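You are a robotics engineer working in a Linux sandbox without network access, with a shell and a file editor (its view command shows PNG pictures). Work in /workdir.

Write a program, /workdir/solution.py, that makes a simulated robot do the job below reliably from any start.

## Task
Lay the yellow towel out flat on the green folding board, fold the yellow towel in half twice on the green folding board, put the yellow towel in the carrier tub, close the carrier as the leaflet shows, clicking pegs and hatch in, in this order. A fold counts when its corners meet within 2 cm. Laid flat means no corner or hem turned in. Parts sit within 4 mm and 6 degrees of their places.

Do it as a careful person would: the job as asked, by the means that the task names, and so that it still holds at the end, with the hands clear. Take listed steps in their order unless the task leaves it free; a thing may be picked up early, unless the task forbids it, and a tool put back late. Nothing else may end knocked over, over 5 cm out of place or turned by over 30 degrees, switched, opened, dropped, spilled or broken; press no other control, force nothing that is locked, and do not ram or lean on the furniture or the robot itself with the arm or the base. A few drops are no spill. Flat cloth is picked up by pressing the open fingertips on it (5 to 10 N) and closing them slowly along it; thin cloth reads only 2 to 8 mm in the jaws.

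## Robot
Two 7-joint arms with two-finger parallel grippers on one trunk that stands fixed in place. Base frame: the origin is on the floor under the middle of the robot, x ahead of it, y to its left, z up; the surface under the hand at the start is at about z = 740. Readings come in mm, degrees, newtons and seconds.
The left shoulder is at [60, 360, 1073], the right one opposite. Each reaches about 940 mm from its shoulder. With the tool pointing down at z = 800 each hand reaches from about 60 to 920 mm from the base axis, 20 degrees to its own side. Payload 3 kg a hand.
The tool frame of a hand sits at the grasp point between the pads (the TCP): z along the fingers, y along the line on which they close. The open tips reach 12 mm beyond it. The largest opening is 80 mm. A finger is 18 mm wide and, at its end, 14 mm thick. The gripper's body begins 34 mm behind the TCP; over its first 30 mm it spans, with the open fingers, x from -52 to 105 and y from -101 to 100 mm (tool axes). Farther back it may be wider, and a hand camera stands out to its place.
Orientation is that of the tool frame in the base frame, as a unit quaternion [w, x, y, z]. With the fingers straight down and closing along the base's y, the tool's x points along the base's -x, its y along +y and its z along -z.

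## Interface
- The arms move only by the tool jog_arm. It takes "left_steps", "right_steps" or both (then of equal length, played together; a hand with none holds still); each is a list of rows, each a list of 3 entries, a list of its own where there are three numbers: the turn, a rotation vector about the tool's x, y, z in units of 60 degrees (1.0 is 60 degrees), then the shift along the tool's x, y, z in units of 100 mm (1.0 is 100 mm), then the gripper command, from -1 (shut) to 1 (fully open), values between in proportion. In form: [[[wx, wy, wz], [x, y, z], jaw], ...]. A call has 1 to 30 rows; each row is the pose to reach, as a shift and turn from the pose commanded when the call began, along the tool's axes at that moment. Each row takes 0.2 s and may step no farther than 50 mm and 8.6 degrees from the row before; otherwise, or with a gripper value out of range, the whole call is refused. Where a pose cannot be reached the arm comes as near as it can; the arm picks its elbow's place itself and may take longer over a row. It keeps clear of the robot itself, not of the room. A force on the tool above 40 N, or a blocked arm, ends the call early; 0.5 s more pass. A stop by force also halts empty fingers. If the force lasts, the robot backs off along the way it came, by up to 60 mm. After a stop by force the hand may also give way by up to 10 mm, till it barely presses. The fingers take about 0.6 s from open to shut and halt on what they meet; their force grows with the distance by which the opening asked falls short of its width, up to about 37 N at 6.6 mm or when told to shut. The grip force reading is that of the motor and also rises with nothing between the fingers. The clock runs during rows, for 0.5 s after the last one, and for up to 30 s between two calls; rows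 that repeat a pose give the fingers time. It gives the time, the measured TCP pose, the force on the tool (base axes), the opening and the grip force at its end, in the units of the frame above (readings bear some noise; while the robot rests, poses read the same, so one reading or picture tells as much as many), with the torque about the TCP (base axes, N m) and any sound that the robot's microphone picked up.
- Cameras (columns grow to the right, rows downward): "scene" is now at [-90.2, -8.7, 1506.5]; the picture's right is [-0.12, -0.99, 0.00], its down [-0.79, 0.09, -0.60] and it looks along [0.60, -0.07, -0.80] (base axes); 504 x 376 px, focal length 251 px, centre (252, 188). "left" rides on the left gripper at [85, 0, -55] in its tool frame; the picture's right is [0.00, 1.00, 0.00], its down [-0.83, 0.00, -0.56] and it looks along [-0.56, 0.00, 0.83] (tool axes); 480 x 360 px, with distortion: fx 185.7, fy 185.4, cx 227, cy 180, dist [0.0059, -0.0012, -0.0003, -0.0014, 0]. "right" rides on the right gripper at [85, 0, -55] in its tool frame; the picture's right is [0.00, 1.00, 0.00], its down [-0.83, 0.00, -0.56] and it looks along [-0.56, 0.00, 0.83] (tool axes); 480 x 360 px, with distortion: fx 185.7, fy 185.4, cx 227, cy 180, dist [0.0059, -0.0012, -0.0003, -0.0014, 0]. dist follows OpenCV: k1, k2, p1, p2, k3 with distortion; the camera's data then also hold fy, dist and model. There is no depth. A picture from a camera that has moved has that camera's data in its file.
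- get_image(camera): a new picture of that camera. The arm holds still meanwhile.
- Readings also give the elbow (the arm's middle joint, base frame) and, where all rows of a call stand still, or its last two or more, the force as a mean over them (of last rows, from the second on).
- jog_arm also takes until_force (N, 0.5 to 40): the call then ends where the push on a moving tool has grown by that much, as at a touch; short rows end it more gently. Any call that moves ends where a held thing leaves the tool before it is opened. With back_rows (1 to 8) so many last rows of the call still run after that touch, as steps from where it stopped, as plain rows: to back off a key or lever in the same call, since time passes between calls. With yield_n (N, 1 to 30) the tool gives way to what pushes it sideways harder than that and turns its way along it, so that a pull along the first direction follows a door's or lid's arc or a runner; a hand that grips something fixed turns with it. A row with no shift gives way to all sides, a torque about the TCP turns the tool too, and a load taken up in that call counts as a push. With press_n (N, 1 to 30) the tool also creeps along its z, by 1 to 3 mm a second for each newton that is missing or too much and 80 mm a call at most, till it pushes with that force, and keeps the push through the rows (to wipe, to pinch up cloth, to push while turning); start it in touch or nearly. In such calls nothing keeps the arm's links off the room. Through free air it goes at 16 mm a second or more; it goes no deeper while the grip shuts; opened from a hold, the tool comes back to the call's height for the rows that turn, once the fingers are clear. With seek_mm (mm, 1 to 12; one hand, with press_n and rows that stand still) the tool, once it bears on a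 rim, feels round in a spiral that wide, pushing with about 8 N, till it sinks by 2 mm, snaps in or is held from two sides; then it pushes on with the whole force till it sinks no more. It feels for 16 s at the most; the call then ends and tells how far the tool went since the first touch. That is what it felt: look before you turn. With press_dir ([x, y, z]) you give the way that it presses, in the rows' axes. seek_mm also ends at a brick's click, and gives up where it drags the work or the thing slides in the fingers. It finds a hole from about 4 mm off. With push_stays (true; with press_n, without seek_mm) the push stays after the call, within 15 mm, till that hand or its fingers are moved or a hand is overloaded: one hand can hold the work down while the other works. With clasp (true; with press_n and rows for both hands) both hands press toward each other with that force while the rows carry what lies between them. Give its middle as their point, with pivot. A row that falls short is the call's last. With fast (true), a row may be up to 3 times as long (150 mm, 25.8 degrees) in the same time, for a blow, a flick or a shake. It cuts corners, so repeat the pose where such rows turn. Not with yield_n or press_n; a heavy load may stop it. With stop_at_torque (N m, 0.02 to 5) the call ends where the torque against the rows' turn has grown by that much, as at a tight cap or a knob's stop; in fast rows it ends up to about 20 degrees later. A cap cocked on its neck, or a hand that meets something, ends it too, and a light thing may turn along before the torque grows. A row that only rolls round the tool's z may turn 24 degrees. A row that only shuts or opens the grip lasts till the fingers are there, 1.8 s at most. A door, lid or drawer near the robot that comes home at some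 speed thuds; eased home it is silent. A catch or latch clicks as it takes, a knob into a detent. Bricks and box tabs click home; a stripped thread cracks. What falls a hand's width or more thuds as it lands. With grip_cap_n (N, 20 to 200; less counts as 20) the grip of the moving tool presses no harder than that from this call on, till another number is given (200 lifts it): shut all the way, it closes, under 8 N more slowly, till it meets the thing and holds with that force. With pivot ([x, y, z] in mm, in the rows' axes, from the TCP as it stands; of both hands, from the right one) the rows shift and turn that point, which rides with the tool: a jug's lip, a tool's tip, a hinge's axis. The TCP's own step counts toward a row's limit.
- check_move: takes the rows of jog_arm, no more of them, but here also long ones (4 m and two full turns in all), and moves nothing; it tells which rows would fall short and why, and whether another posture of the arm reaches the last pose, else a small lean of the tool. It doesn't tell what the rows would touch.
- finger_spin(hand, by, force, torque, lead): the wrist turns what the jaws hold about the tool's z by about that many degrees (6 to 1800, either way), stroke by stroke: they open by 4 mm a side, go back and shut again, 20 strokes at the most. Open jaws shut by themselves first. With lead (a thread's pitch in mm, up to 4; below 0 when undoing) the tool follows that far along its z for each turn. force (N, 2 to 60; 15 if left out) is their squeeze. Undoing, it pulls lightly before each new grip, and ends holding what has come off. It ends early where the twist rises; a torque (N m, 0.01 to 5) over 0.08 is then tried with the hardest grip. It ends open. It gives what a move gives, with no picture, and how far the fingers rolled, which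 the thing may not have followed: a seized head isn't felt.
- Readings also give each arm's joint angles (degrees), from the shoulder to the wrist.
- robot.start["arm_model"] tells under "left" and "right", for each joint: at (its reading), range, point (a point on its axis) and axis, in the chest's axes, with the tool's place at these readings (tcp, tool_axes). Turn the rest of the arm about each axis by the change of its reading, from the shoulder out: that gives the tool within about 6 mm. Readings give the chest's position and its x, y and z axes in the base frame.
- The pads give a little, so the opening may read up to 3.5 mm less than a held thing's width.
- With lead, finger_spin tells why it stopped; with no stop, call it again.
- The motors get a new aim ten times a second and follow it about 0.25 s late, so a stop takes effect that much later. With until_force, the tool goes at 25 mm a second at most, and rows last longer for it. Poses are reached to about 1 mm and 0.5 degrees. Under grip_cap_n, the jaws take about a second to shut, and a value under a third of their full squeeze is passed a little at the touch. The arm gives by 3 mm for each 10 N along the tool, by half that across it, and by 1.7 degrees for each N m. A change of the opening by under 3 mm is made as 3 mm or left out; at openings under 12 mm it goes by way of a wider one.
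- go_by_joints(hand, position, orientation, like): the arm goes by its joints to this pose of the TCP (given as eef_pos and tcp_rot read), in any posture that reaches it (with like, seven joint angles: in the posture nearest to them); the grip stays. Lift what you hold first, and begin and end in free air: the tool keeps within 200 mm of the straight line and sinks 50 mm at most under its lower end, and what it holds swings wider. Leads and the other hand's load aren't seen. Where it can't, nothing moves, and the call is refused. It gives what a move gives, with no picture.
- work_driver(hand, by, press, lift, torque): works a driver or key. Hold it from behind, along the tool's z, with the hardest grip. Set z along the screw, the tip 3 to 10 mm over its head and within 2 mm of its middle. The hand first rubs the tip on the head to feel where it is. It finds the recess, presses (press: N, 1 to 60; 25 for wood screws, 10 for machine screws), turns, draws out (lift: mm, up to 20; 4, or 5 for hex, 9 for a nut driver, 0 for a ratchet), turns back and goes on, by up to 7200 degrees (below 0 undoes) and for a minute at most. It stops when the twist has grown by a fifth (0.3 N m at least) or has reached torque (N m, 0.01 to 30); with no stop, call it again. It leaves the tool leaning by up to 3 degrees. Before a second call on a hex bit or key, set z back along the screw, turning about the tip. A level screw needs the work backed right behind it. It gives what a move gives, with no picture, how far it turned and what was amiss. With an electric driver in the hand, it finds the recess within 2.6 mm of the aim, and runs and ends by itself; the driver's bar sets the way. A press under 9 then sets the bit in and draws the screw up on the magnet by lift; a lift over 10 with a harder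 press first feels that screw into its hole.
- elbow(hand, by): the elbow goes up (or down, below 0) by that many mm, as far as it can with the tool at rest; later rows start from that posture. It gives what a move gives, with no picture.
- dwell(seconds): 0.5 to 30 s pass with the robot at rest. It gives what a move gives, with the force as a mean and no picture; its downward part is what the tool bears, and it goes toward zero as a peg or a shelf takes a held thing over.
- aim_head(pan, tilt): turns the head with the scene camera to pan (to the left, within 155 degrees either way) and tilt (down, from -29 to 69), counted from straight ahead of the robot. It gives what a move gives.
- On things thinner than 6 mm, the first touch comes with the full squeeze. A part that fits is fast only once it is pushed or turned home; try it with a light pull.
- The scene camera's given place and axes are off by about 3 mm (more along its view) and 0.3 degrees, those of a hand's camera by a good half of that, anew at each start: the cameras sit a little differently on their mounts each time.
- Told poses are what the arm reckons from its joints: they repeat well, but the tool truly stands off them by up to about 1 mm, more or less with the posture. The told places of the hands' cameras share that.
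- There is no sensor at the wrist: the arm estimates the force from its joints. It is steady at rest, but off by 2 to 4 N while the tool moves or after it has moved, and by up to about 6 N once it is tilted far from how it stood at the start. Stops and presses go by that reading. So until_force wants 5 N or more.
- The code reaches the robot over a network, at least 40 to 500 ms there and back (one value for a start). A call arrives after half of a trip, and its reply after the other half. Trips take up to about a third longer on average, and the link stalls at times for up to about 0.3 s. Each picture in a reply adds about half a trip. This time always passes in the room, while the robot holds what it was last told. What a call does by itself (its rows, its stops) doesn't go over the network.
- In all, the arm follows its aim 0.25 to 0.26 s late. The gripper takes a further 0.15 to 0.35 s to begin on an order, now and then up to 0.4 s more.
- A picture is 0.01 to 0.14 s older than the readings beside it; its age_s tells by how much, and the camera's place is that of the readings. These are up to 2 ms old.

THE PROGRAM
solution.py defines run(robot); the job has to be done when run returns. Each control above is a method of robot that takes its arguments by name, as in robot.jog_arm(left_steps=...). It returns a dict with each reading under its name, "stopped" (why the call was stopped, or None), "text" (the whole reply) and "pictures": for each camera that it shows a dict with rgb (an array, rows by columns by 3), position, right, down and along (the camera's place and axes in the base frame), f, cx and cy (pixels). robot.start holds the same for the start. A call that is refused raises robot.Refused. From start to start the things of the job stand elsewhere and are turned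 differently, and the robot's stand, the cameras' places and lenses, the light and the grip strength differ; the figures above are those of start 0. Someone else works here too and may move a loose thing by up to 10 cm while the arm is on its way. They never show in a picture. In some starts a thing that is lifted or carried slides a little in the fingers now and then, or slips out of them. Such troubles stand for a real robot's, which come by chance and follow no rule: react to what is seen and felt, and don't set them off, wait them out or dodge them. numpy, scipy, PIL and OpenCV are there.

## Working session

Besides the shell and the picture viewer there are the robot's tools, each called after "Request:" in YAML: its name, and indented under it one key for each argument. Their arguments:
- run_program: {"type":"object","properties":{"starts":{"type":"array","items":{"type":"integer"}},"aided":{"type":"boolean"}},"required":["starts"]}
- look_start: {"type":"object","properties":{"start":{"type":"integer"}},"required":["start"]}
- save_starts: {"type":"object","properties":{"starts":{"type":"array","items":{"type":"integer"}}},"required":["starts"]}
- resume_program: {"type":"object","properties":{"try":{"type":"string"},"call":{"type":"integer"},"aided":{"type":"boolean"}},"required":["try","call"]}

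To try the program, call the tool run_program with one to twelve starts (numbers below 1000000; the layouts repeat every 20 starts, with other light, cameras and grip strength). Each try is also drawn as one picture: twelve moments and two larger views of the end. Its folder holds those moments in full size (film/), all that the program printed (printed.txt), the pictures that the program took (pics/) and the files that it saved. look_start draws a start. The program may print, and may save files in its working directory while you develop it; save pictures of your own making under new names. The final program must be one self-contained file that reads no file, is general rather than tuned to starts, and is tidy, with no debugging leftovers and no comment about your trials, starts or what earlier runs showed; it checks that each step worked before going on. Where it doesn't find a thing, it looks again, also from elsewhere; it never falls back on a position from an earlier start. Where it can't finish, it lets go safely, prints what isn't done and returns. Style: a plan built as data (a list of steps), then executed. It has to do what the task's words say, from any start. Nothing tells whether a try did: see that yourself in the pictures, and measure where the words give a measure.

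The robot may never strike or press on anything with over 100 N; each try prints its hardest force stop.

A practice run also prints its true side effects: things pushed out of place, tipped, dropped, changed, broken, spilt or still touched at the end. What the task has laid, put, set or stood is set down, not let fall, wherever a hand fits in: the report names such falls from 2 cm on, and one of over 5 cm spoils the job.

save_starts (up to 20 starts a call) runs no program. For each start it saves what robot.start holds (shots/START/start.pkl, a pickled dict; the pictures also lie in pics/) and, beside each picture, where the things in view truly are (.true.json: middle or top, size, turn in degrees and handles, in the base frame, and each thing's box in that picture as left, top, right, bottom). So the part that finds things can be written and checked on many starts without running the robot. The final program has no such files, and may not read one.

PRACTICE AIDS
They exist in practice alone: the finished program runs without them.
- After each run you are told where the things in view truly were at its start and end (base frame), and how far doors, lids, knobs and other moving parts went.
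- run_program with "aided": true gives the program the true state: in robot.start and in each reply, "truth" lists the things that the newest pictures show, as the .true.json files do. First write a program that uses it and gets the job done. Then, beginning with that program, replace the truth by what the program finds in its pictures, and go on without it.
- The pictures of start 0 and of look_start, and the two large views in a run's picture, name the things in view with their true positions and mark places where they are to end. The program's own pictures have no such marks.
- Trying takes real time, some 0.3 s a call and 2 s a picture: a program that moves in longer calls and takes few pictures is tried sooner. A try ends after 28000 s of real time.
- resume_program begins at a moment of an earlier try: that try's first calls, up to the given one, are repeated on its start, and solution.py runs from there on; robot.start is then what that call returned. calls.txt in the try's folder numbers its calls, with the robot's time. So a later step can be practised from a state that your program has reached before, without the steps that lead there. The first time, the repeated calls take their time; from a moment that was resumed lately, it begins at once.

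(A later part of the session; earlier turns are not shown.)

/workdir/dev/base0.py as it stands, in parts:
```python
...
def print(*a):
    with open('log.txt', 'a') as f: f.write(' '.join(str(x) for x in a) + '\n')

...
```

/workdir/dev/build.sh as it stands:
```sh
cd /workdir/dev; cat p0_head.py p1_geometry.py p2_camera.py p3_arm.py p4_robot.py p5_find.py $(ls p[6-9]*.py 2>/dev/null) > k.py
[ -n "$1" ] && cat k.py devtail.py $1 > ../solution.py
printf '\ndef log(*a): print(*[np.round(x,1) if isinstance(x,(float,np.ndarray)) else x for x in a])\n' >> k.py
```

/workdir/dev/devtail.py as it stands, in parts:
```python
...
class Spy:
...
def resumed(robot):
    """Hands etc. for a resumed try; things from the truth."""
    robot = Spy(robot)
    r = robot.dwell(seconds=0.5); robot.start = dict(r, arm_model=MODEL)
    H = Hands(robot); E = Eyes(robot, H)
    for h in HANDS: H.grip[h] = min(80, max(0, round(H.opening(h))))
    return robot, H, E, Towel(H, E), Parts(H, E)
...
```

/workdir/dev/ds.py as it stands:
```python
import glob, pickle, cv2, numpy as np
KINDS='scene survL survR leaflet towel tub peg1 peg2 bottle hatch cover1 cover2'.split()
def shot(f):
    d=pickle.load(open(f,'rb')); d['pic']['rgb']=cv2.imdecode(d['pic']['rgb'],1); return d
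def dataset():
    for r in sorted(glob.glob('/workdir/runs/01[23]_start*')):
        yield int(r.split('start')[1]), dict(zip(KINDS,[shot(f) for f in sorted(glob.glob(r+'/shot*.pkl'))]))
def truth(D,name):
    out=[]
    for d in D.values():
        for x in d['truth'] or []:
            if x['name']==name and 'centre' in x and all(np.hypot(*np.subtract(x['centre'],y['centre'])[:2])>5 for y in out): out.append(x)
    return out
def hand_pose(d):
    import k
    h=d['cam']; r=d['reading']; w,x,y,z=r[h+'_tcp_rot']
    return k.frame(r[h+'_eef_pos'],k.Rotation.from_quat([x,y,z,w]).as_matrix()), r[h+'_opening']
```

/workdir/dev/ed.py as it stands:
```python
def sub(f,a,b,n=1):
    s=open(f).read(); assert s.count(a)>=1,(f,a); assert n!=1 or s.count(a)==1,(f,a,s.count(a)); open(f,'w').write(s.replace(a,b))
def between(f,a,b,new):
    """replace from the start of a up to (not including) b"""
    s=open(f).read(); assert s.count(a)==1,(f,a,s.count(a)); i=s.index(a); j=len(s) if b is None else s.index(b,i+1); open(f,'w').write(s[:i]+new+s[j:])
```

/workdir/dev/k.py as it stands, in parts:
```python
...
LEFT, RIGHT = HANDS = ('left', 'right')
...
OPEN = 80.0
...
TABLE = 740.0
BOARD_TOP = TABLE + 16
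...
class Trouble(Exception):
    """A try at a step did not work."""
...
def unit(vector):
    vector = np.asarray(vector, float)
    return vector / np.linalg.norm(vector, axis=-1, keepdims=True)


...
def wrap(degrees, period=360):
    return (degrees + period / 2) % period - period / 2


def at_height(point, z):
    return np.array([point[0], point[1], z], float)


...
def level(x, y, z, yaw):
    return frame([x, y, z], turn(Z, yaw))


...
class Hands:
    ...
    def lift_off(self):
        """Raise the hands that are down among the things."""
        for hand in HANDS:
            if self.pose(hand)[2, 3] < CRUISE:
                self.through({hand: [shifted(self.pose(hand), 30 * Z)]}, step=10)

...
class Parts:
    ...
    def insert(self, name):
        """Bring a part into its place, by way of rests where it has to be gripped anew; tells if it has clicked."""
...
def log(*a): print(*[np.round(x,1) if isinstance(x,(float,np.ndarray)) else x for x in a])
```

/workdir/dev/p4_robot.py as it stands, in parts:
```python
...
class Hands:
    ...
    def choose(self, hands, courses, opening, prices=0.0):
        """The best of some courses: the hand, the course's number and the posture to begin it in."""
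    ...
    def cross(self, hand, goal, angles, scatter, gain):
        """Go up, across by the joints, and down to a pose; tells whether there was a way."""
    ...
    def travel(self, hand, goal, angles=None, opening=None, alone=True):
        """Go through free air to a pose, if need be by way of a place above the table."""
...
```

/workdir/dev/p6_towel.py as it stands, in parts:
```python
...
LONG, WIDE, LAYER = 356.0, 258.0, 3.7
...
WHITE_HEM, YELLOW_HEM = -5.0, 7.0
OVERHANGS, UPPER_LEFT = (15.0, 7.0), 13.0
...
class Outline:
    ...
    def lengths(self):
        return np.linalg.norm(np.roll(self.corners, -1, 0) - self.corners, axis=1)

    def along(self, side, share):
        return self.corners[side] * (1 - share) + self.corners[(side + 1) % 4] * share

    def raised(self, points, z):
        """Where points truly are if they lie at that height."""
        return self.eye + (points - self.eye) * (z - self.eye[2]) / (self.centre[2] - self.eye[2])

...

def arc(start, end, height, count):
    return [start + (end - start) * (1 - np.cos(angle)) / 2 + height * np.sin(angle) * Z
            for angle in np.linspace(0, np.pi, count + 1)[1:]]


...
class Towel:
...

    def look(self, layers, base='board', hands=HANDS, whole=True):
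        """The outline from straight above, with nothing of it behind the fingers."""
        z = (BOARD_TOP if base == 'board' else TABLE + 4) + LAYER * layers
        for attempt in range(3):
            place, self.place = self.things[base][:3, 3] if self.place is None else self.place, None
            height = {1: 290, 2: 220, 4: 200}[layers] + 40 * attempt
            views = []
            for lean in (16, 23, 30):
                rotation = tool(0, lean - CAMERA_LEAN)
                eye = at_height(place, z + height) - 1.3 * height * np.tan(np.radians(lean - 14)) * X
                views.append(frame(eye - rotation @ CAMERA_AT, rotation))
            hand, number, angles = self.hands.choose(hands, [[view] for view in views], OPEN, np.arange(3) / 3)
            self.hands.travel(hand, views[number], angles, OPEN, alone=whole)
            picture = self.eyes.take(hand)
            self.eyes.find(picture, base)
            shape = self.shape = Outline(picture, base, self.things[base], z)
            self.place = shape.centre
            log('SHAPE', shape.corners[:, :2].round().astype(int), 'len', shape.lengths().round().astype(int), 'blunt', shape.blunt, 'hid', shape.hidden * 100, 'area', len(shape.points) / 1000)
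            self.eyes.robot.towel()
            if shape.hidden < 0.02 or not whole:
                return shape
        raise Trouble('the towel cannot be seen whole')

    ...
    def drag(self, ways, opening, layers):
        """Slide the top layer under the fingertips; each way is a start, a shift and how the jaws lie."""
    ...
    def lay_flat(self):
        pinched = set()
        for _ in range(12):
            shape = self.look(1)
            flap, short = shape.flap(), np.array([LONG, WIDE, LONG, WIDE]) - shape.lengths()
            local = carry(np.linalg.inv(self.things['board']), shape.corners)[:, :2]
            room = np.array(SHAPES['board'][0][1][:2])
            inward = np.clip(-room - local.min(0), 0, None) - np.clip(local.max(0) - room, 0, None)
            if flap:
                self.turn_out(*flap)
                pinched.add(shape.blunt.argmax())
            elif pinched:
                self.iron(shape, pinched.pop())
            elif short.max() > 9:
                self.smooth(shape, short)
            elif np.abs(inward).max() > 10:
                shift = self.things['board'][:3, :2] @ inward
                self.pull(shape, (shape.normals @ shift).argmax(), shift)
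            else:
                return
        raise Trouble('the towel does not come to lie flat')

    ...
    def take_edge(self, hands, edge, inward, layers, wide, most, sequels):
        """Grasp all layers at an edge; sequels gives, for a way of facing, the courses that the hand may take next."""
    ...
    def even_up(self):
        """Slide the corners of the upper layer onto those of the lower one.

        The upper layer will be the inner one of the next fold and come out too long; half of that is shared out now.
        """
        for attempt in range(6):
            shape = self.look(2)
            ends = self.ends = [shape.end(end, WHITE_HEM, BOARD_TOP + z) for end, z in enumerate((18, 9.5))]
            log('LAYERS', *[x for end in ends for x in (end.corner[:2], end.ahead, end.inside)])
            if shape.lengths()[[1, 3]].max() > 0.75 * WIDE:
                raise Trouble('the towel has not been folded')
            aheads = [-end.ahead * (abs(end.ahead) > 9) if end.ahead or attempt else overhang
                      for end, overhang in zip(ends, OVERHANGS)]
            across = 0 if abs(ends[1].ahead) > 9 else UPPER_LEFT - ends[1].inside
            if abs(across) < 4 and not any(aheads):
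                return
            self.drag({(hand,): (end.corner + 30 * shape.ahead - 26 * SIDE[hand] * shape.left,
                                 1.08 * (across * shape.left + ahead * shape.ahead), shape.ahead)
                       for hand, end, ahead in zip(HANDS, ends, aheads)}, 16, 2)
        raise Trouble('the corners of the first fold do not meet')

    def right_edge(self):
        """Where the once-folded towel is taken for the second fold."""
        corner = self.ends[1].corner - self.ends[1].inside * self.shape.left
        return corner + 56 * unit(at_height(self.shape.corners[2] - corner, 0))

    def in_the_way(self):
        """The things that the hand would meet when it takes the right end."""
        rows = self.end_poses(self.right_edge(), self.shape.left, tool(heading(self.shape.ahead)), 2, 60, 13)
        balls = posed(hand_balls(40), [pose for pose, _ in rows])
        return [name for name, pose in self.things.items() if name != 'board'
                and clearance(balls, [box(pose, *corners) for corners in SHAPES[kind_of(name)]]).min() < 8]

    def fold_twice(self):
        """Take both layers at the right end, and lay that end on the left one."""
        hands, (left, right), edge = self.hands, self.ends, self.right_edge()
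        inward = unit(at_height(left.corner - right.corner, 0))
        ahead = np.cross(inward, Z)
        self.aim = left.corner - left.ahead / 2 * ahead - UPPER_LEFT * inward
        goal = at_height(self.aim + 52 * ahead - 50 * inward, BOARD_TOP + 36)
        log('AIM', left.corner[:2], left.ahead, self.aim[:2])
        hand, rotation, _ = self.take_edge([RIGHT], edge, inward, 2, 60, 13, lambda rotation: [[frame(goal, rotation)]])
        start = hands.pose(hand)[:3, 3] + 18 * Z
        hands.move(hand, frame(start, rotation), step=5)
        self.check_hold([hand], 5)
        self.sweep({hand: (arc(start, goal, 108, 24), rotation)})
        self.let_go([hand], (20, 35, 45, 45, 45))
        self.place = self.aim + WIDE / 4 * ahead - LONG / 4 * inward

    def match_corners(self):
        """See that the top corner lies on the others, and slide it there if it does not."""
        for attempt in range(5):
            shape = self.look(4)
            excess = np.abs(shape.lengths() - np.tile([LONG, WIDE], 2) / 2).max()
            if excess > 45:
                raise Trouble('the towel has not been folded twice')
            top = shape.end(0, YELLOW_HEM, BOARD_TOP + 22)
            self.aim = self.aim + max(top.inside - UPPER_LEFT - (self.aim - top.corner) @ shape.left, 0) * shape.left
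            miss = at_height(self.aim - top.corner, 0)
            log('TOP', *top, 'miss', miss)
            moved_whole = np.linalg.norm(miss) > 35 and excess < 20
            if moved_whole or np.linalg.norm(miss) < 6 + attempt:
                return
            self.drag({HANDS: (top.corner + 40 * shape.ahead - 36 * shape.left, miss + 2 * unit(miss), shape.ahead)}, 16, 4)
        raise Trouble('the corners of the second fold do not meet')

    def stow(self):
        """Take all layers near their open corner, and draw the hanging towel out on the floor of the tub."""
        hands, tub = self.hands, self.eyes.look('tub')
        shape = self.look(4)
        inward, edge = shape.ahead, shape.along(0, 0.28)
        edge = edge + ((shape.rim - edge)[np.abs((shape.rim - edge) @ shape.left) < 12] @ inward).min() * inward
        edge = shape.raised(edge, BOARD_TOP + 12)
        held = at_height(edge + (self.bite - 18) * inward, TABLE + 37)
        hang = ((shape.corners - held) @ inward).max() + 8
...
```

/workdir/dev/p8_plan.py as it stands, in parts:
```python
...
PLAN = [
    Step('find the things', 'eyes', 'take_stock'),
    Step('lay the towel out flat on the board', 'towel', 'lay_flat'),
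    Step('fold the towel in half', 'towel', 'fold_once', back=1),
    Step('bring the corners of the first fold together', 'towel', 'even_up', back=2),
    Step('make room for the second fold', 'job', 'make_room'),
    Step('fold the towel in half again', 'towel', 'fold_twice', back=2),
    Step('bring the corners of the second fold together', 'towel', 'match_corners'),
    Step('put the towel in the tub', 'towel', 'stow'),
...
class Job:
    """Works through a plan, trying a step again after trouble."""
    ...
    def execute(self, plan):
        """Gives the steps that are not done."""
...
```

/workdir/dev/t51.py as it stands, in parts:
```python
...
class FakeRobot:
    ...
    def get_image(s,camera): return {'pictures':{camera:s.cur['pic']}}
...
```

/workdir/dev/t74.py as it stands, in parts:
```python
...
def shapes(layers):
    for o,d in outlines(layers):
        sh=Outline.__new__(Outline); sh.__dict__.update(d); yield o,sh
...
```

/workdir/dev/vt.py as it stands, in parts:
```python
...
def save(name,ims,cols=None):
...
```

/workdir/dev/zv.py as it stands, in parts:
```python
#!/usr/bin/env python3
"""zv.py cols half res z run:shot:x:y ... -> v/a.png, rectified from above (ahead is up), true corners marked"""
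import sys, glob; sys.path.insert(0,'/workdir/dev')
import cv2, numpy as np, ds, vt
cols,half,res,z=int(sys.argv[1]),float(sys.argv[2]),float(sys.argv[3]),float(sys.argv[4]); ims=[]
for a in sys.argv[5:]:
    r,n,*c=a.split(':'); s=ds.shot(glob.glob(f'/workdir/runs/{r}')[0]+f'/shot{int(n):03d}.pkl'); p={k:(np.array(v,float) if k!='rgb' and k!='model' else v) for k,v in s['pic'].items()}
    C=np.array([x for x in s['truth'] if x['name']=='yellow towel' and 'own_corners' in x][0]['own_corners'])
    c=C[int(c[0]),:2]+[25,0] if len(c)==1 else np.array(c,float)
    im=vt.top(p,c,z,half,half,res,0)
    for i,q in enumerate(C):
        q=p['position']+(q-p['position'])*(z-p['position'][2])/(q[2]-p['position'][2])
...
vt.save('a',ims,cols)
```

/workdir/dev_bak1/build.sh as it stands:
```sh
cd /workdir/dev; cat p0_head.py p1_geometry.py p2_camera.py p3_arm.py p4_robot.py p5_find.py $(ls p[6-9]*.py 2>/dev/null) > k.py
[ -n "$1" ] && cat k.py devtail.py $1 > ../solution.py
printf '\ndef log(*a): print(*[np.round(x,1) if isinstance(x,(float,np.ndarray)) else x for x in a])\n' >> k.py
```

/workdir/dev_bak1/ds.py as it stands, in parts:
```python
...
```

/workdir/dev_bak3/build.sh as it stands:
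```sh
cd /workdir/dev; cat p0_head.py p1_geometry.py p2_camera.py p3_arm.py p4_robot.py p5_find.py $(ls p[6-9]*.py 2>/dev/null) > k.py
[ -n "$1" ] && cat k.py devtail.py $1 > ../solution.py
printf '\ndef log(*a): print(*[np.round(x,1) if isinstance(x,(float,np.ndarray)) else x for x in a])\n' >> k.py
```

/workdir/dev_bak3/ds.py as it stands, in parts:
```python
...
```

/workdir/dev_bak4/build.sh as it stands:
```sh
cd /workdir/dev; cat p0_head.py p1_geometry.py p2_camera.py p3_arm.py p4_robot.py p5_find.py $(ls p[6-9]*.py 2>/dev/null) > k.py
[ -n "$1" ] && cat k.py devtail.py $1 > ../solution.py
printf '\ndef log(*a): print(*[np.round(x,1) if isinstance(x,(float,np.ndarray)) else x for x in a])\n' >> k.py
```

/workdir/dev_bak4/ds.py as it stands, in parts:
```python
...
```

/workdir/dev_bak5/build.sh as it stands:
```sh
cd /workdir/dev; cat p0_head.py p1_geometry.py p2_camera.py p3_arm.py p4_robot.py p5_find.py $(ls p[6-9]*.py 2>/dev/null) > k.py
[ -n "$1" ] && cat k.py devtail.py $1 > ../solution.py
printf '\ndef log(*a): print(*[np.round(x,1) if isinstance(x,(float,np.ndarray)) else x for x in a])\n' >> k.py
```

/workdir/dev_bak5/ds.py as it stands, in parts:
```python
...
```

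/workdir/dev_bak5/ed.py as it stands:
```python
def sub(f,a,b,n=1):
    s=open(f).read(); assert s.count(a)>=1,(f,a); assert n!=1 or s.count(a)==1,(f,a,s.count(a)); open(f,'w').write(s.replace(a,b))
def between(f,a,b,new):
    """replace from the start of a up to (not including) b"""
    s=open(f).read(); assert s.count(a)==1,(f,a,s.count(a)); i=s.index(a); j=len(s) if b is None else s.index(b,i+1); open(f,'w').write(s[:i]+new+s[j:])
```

View /workdir/v/a.png

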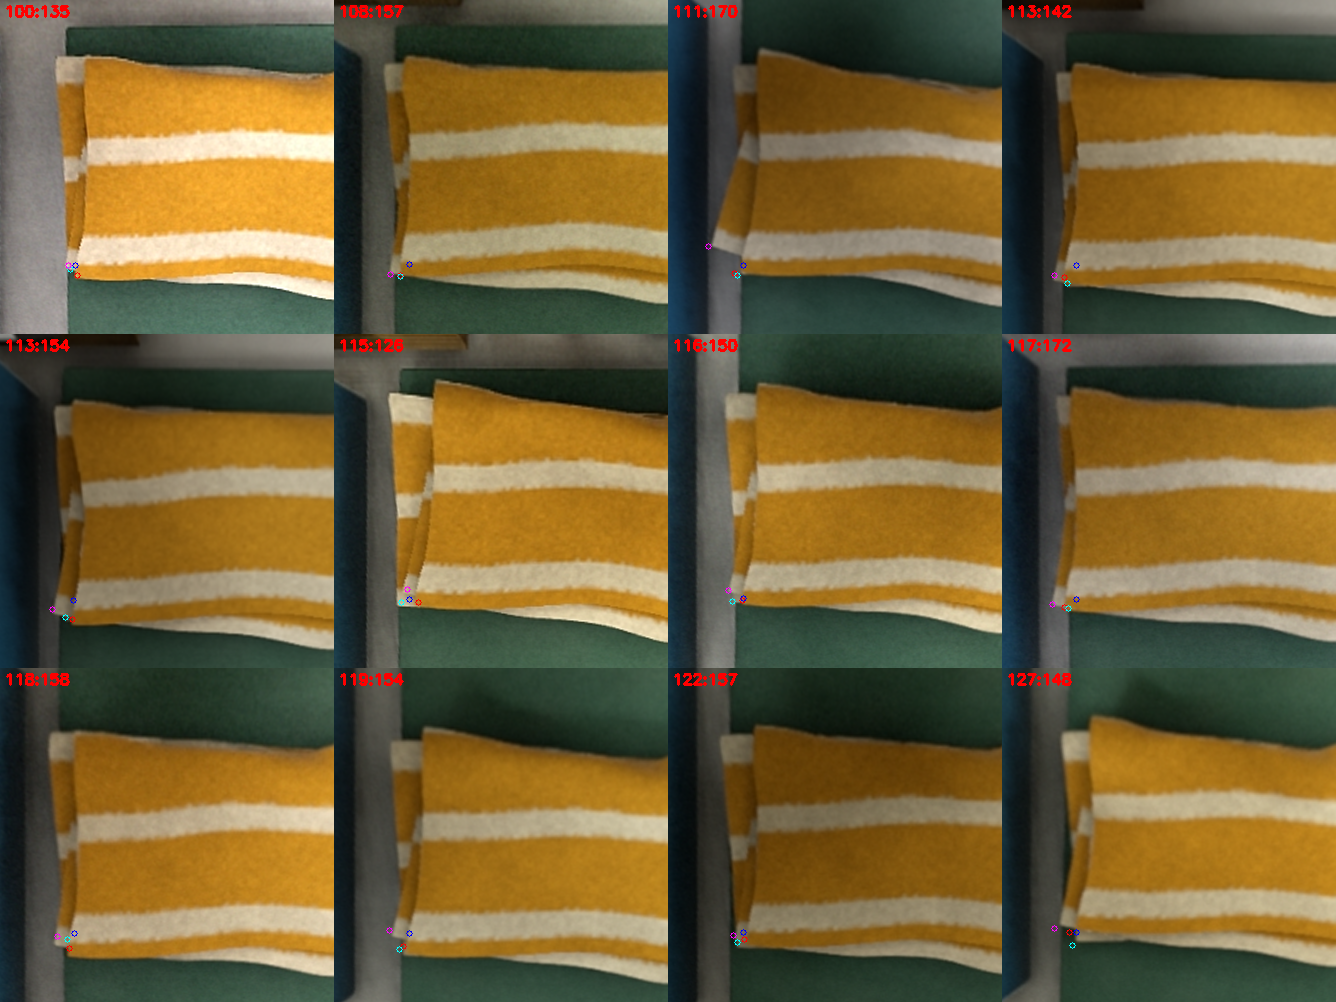

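```bash
cd /workdir; python3 - <<'E'
import sys; sys.path.insert(0,'dev')
import ds, vt, numpy as np, cv2
ims=[]
for f in ('050_start111/shot010','050_start111/shot012','049_start111/shot170','049_start111/shot175'):
    s=ds.shot(f'runs/{f}.pkl'); p={k:(np.array(v,float) if k not in('rgb','model') else v) for k,v in s['pic'].items()}
    print(p['position'].round(1))
    ims.append(vt.top(p,(575,190),775,40,40,0.25,10))
vt.save('a',ims,4)
E
```

```text
[590.  132.1 877.1]
[590.7 132.3 946.7]
[507.8  96.  971.6]
[499.6 107.2 970.9]
```

View /workdir/v/a.png

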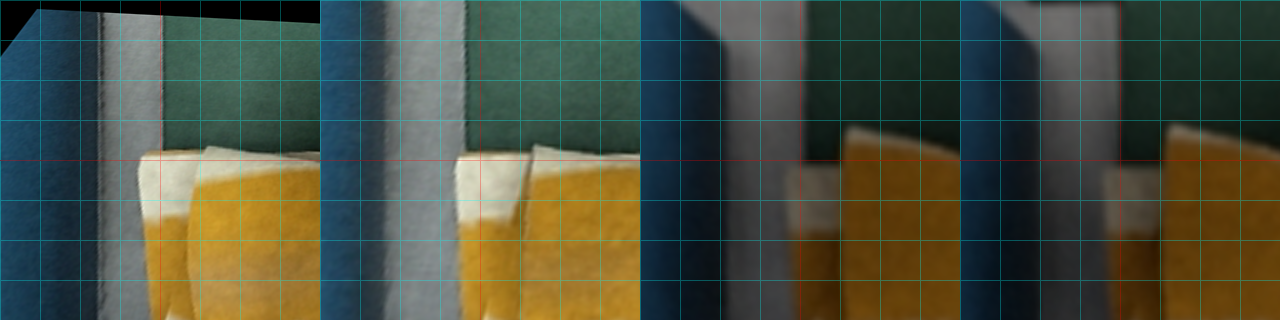

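```bash
cd /workdir/dev; cat > d12.py <<'E'
def crease(shape):
    """Upper and lower far-left corner."""
    depths, outs = shape.points @ shape.ahead, shape.points @ shape.left
    end = outs > outs.max() - 60
    far = np.percentile(depths[end & shape.yellow], 99.5)
    rows = [np.abs(depths - (far - back)) < 1.5 for back in range(6, 24, 3)]
    upper = min(np.percentile(outs[row & shape.yellow], 99) + 1.5 for row in rows)
    lower = np.percentile(outs[depths > far - 25], 99.5)
    base = shape.centre[2] * Z
    return shape.raised(base + far * shape.ahead + upper * shape.left, 790), shape.raised(base + far * shape.ahead + lower * shape.left, 770)
def run(robot):
    robot, H, E, T, P = resumed(robot)
    robot.get_image(camera='scene')
    for name, true in (('tub', 'carrier tub'), ('board', 'green folding board'), ('cover', 'carrier cover')):
        t = robot.true(true)
        if t: H.things[name] = level(*t[0]['centre'][:2], TABLE, wrap(t[0]['yaw'] + 90, 180))
    C = np.array([x for x in robot.truth if x['name'] == 'yellow towel'][0]['own_corners'])
    H.lift_off()
    for attempt in range(4):
        T.place = np.array([C[1][0] + 64, C[1][1] - 10, 770])
        shape = T.look(4)
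        upper, lower = crease(shape); top = shape.end(0, YELLOW_HEM, BOARD_TOP + 22)
        log('CREASE', upper, lower, (lower - upper) @ shape.left, 'TOP', *top)
        if attempt == 3: break
        miss = (lower - upper) @ shape.left
        if miss > 9:
            T.drag({HANDS: (upper - 20 * shape.ahead - 34 * shape.left, miss * shape.left, shape.left)}, 8, 9)
        elif top.inside > 8:
            T.drag({HANDS: (top.corner + 40 * shape.ahead - 36 * shape.left, (top.inside - 3) * shape.left, shape.ahead)}, 16, 4)
        else: break
E
sh build.sh d12.py; cd ..; for s in 100 111 115 119; do grep "== bring the corners of the second" runs/049_start$s/log.txt; done
```

```text
== bring the corners of the second fold together 127
== bring the corners of the second fold together 163
== bring the corners of the second fold together 121
== bring the corners of the second fold together 146
```

Request:
resume_program:
  try: "049_start111"
  call: 163
  aided: true

```text
start 111: the program ran to its end; ended at 412 s after 21 calls; force stops 0; side effects: none; picture: runs/051_start111/film.png
truly, at the start (base frame, mm): yellow towel middle [488.0, -14.0, 764.0], its own corners [[620.0, -151.0, 759.0], [613.0, 154.0, 759.0], [448.0, 19.0, 764.0], [362.0, -145.0, 759.0]], 78% lying open; green folding board top [488.0, -2.0, 756.0], turned 90.0 degrees; carrier tub top [498.0, 328.0, 744.0], turned -90.0 degrees; carrier cover middle [498.0, -337.0, 795.0], turned -90.0 degrees; drinking bottle middle [781.0, -301.0, 757.0], turned 166.0 degrees; cover peg middle [702.0, 113.0, 750.0], turned 134.0 degrees; cover peg middle [690.0, 29.0, 750.0], turned -80.0 degrees; feeding hatch middle [685.0, -250.0, 776.0], turned 90.0 degrees; carrier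 tub middle [498.0, 328.0, 771.0], turned -90.0 degrees; bottle block middle [685.0, -217.0, 757.0], turned -90.0 degrees; peg block middle [685.0, 213.0, 751.0], turned -90.0 degrees; green folding board middle [488.0, -2.0, 748.0], turned -90.0 degrees; leaflet middle [847.0, 24.0, 873.0], turned -90.0 degrees
truly, at the end (base frame, mm): yellow towel middle [508.0, 115.0, 769.0], its own corners [[454.0, 202.0, 778.0], [451.0, 195.0, 759.0], [448.0, 199.0, 765.0], [466.0, 214.0, 770.0]], 27% lying open; green folding board top [488.0, -2.0, 756.0], turned 90.0 degrees; carrier tub top [498.0, 328.0, 744.0], turned -90.0 degrees; carrier cover middle [523.0, -408.0, 795.0], turned -90.0 degrees; drinking bottle middle [781.0, -301.0, 757.0], turned 166.0 degrees; cover peg middle [702.0, 113.0, 750.0], turned 134.0 degrees; feeding hatch middle [685.0, -250.0, 776.0], turned 90.0 degrees; peg block middle [685.0, 213.0, 751.0], turned -90.0 degrees; carrier tub middle [498.0, 328.0, 771.0], turned -90.0 degrees; green folding board middle [488.0, -2.0, 748.0], turned -90.0 degrees; leaflet middle [847.0, 24.0, 873.0], turned -90.0 degrees; bottle block middle [685.0, -217.0, 757.0], turned -90.0 degrees
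```

```bash
cd /workdir; cut -c1-150 runs/051_start111/log.txt | grep -v "go_\|^PLAN"; A=$(ls runs/051_start111/shot*.pkl | tail -n +2| sed -e 's/.*shot/051_start111:/' -e 's/.pkl/:515:140/'); python3 dev/zv.py 4 100 0.6 770 $A
```

```text
#2 picture scene
#3 t381 jog r [506.3,137.4,892.1] F [1,0,0] op 45.1 g 0 J [37,33,13,99,-10,48,-123]  
#8 t393 jog l [570.2,185.3,892.5] F [0,0,0] op 79.6 g 0 J [22,22,-4,115,8,61,12]  
#9 picture left
SHAPE [[459,200],[437,26],[560,22],[575,195]] len [176,123,174,115] blunt [1.9,1.8,1.4,1.3] hid 0.0 area 22.8
   TRUE4 BL [452,195,759] TL [-5,1,6] TR [14,16,11] BR [0,-4,19] GAP 24.4
CREASE [572.1,171.9,790.] [582.,193.8,770.] 22.9 TOP [457.6,198.9,778.] 5.3 6.4
#10 t396 jog l [570.3,185.7,892.4] F [1,-1,-1] op 8.1 g 0 J [21,22,-4,115,8,61,12]  
#12 t398 jog l [548.7,139.3,846.5] F [0,1,-1] op 8.1 g 0 J [30,20,-5,130,4,30,15]  
#13 t400 jog l [547.6,141.3,805.3] F [0,-1,0] op 8.1 g 0 J [30,25,-5,130,4,26,15]  
#14 t402 jog l [547.3,141.3,790.8] F [0,-2,1] op 8.1 g 0 J [29,27,-4,129,4,24,15]  {'press_n': 6}
#15 t403 jog l [551.1,163.3,784.7] F [0,-2,2] op 8.0 g 0 J [27,28,-4,130,4,22,12]  {'press_n': 6}
#16 t405 jog l [550.2,163.4,828.1] F [1,0,-1] op 8.1 g 0 J [27,21,-5,132,3,28,13]  
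#17 t408 jog l [550.2,163.6,828.6] F [0,-1,-1] op 79.8 g 0 J [27,21,-5,132,3,28,13]  
#18 t409 jog l [550.2,163.2,896.1] F [1,0,0] op 79.8 g 0 J [28,12,-6,132,2,36,14]  
#20 t411 jog l [570.1,184.6,892.8] F [1,-1,0] op 79.8 g 0 J [23,22,-6,115,8,62,12]  
#21 picture left
SHAPE [[457,202],[434,33],[565,27],[582,191]] len [171,131,165,125] blunt [1.8,1.4,1.4,1.6] hid 0.0 area 22.7
   TRUE4 BL [451,195,759] TL [-3,4,6] TR [15,19,11] BR [3,7,19] GAP 24.2
CREASE [575.6,189.3,790.] [583.7,195.9,770.] 7.5 TOP [461.6,201.5,778.] 6.6 7.5
```

View /workdir/v/a.png

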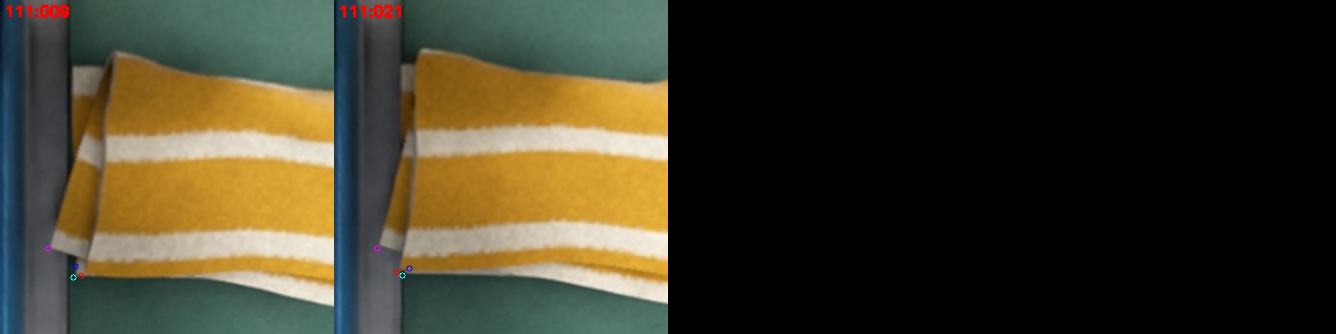

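```bash
cd /workdir; cp -r dev dev_bak6; cd dev; python3 - <<'E'
from ed import *
f='p6_towel.py'
sub(f,'''    def along(self, side, share):''','''    def folds(self):
        """How often the towel is folded, by its size; 0 also where it is in disorder."""
        fits = [np.abs(self.lengths() - np.tile([LONG / folds, WIDE / 2], 2)).max() < 45 for folds in (1, 2)]
        return fits.index(True) + 1 if any(fits) else 0

    def along(self, side, share):''')
sub(f,'''

def arc(start, end, height, count):''','''
    def crease_ends(self):
        """After two folds, the far left corners: the upper half is yellow there, the lower one white."""
        depths, outs = self.points @ self.ahead, self.points @ self.left
        far = np.percentile(depths[(outs > outs.max() - 70) & self.yellow], 99.5)
        upper = min(outs[self.yellow & (np.abs(far - back - depths) < 1.5)].max() for back in range(6, 30, 3))
        sliver = outs > upper + 4
        lower = outs[depths > far - 25].max()
        corners = ((far + 3, upper, 34), (np.percentile(depths[sliver], 99.5) if lower > upper + 8 else far - 3, lower, 13))
        return [self.raised(at_height(depth * self.ahead + out * self.left, self.centre[2]), BOARD_TOP + height)
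                for depth, out, height in corners]


def arc(start, end, height, count):''')
sub(f,'''    def look(self, layers, base='board', hands=HANDS, whole=True):
        """The outline from straight above, with nothing of it behind the fingers."""''','''    def look(self, layers, base='board', beside=0.0):
        """The outline from above its middle (or so far beside it), with nothing of it behind the fingers."""''')
sub(f,"eye = at_height(place, z + height) - 1.3","eye = at_height(place + beside * Y, z + height) - 1.3")
sub(f,'''self.hands.choose(hands, [[view] for view in views], OPEN, np.arange(3) / 3)
            self.hands.travel(hand, views[number], angles, OPEN, alone=whole)''','''self.hands.choose(HANDS, [[view] for view in views], OPEN, np.arange(3) / 3)
            self.hands.travel(hand, views[number], angles, OPEN)''')
sub(f,"if shape.hidden < 0.02 or not whole:","if shape.hidden < 0.02:")
sub(f,'''            shape = self.look(1)
            flap, short''','''            shape = self.look(1)
            if shape.folds():
                return
            if len(shape.points) < 0.55 * LONG * WIDE:
                raise Trouble('the towel lies in a heap')
            flap, short''')
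sub(f,'''        shape = self.shape
        board, ahead, left =''','''        shape = self.shape
        if shape.folds():
            return
        board, ahead, left =''')
between(f,'''        for attempt in range(6):
            shape = self.look(2)''','''            self.drag({(hand,): (end.corner''','''        for attempt in range(7):
            shape = self.look(2)
            if not shape.folds():
                raise Trouble('the towel has not been folded')
            if shape.folds() == 2:
                return
            ends = self.ends = [shape.end(end, WHITE_HEM, BOARD_TOP + z) for end, z in enumerate((18, 9.5))]
            log('LAYERS', *[x for end in ends for x in (end.corner[:2], end.ahead, end.inside)])
            aheads = [-end.ahead if abs(end.ahead) > 9 + attempt else 0 if attempt or end.ahead > 0 else overhang
                      for end, overhang in zip(ends, OVERHANGS)]
            across = 0 if abs(ends[1].ahead) > 14 else UPPER_LEFT - ends[1].inside
            if abs(across) < 3 + attempt and not any(aheads):
                return
''')
sub(f,'''        """The things that the hand would meet when it takes the right end."""
''','''        """The things that the hand would meet when it takes the right end."""
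        if self.shape.folds() == 2:
            return []
''')
between(f,'''        hands, (left, right), edge = self.hands''','''        hand, rotation, _ = self.take_edge([RIGHT]''','''        if self.shape.folds() == 2:
            return
        hands, (left, right), edge = self.hands, self.ends, self.right_edge()
        inward = unit(at_height(left.corner - right.corner, 0))
        ahead = np.cross(inward, Z)
        self.aim = left.corner - left.ahead / 2 * ahead - 2 * inward
        goal = at_height(self.aim + 47 * ahead - 65 * inward, BOARD_TOP + 36)
        log('AIM', left.corner[:2], left.ahead, self.aim[:2])
''')
between(f,'''    def match_corners(self):''','''    def stow(self):''','''    def match_corners(self):
        """See that both corners of the upper half lie on those under them, and slide them there if they do not."""
        for attempt in range(6):
            shape = self.look(4, beside=LONG / 4 - 10)
            if shape.folds() != 2:
                raise Trouble('the towel has not been folded twice')
            upper, lower = shape.crease_ends()
            top = shape.end(0, YELLOW_HEM, BOARD_TOP + 22)
            short, miss = at_height(lower - upper, 0), at_height(self.aim - top.corner, 0)
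            moved_whole = np.linalg.norm(miss) > 35 and np.linalg.norm(short) < 15
            log('TOP', *top, 'miss', miss, 'crease', upper, short)
            if np.linalg.norm(short) > 11 + attempt:
                self.drag({HANDS: (upper - 23 * shape.ahead - 34 * shape.left, short, shape.left)}, 8, 8)
            elif np.linalg.norm(miss) > 7 + attempt and not moved_whole:
                start = top.corner + 40 * shape.ahead - 36 * shape.left
                self.drag({HANDS: (start, miss + 2 * unit(miss), shape.ahead)}, 16, 4)
            else:
                return
        raise Trouble('the corners of the second fold do not meet')

''')
sub('p8_plan.py',"'towel', 'match_corners'),","'towel', 'match_corners', back=3),")
E
grep -n "self.look(\|towel.look(" p*.py; grep -n "def travel" -A6 p4_robot.py
cat > d13.py <<'E'
def run(robot):
    robot = Spy(robot); job = Job(robot)
    left = job.execute(PLAN[:9])
    log('END', robot.n, robot.last['time'], [s.words for s in left])
    print(len(left), 'steps left')
E
sh build.sh d13.py; cat > t76.py <<'E'
from t74 import *
print(collections.Counter(sh.folds() for o,sh in shapes(2)),collections.Counter(sh.folds() for o,sh in shapes(4)))
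for o,sh in shapes(4):
    u,l=sh.crease_ends()
    print(np.round(l-u)[:2].astype(int).tolist(),end=' ')
E
python3 t76.py; cd ..; grep -h -m1 SHAPE runs/04*/log.txt | sed 's/.*area //' | sort -n | head -3
```

```text
p6_towel.py:285:            shape = self.look(1)
p6_towel.py:367:            shape = self.look(2)
p6_towel.py:419:            shape = self.look(4, beside=LONG / 4 - 10)
p6_towel.py:439:        shape = self.look(4)
p6_towel.py:489:            shape = self.look(4, 'tub')
221:    def travel(self, hand, goal, angles=None, opening=None, alone=True):
222-        """Go through free air to a pose, if need be by way of a place above the table."""
223-        if alone:
224-            self.park(OTHER[hand])
225-        if opening is not None and abs(opening - self.grip[hand]) > 1:
226-            self.jaws([hand], opening)
227-        if angles is None:
Counter({1: 164}) Counter({2: 99})
[-1, 19] [2, 18] [-3, 20] [4, 18] [-3, 21] [3, 20] [4, 19] [-1, 25] [-3, 24] [4, 18] [2, 15] [-4, 29] [0, 26] [1, 23] [4, 22] [2, 30] [6, 28] [-4, 27] [3, 22] [2, 14] [1, 16] [2, 15] [4, 22] [4, 22] [5, 20] [1, 17] [8, 22] [4, 27] [2, 16] [0, 12] [3, 13] [3, 20] [5, 22] [4, 25] [2, 17] [10, 19] [-1, 25] [4, 22] [-1, 24] [-4, 25] [1, 25] [-3, 25] [-1, 24] [0, 23] [2, 16] [3, 20] [1, 30] [-1, 32] [1, 20] [3, 24] [-1, 28] [1, 22] [5, 19] [1, 19] [5, 24] [4, 19] [2, 18] [2, 17] [0, 24] [3, 23] [0, 25] [5, 24] [5, 21] [4, 25] [3, 20] [-1, 23] [-1, 29] [2, 21] [-2, 21] [-2, 24] [0, 27] [3, 29] [2, 18] [4, 25] [1, 33] [2, 17] [0, 24] [2, 22] [5, 23] [1, 26] [4, 25] [1, 16] [1, 17] [2, 16] [5, 19] [2, 17] [2, 18] [6, 26] [2, 19] [-1, 23] [2, 18] [4, 18] [0, 35] [2, 27] [2, 17] [6, 25] [0, 28] [2, 28] [-2, 25] 21.5
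22.1
24.4
```

```bash
cd /workdir/dev; python3 - <<'E'
from ed import *
f='p6_towel.py'
sub(f,"self.aim + 47 * ahead - 65 * inward","self.aim + 49 * ahead - 65 * inward")
sub(f,'''                self.drag({HANDS: (upper - 23 * shape.ahead - 34 * shape.left, short, shape.left)}, 8, 8)''','''                shift = short - np.clip(short @ shape.ahead, -3, 6) * shape.ahead
                self.drag({HANDS: (upper - 23 * shape.ahead - 34 * shape.left, shift, shape.left)}, 8, 8)''')
sub(f,"np.linalg.norm(short) > 11 + attempt","np.linalg.norm(short) > 12 + attempt")
E
sh build.sh d13.py; cd ..; for r in runs/04[0259]*; do grep -m1 SHAPE $r/log.txt | sed 's/.*area //'; done | sort -n | head -4
```

```text
70.6
70.8
70.9
71.0
```

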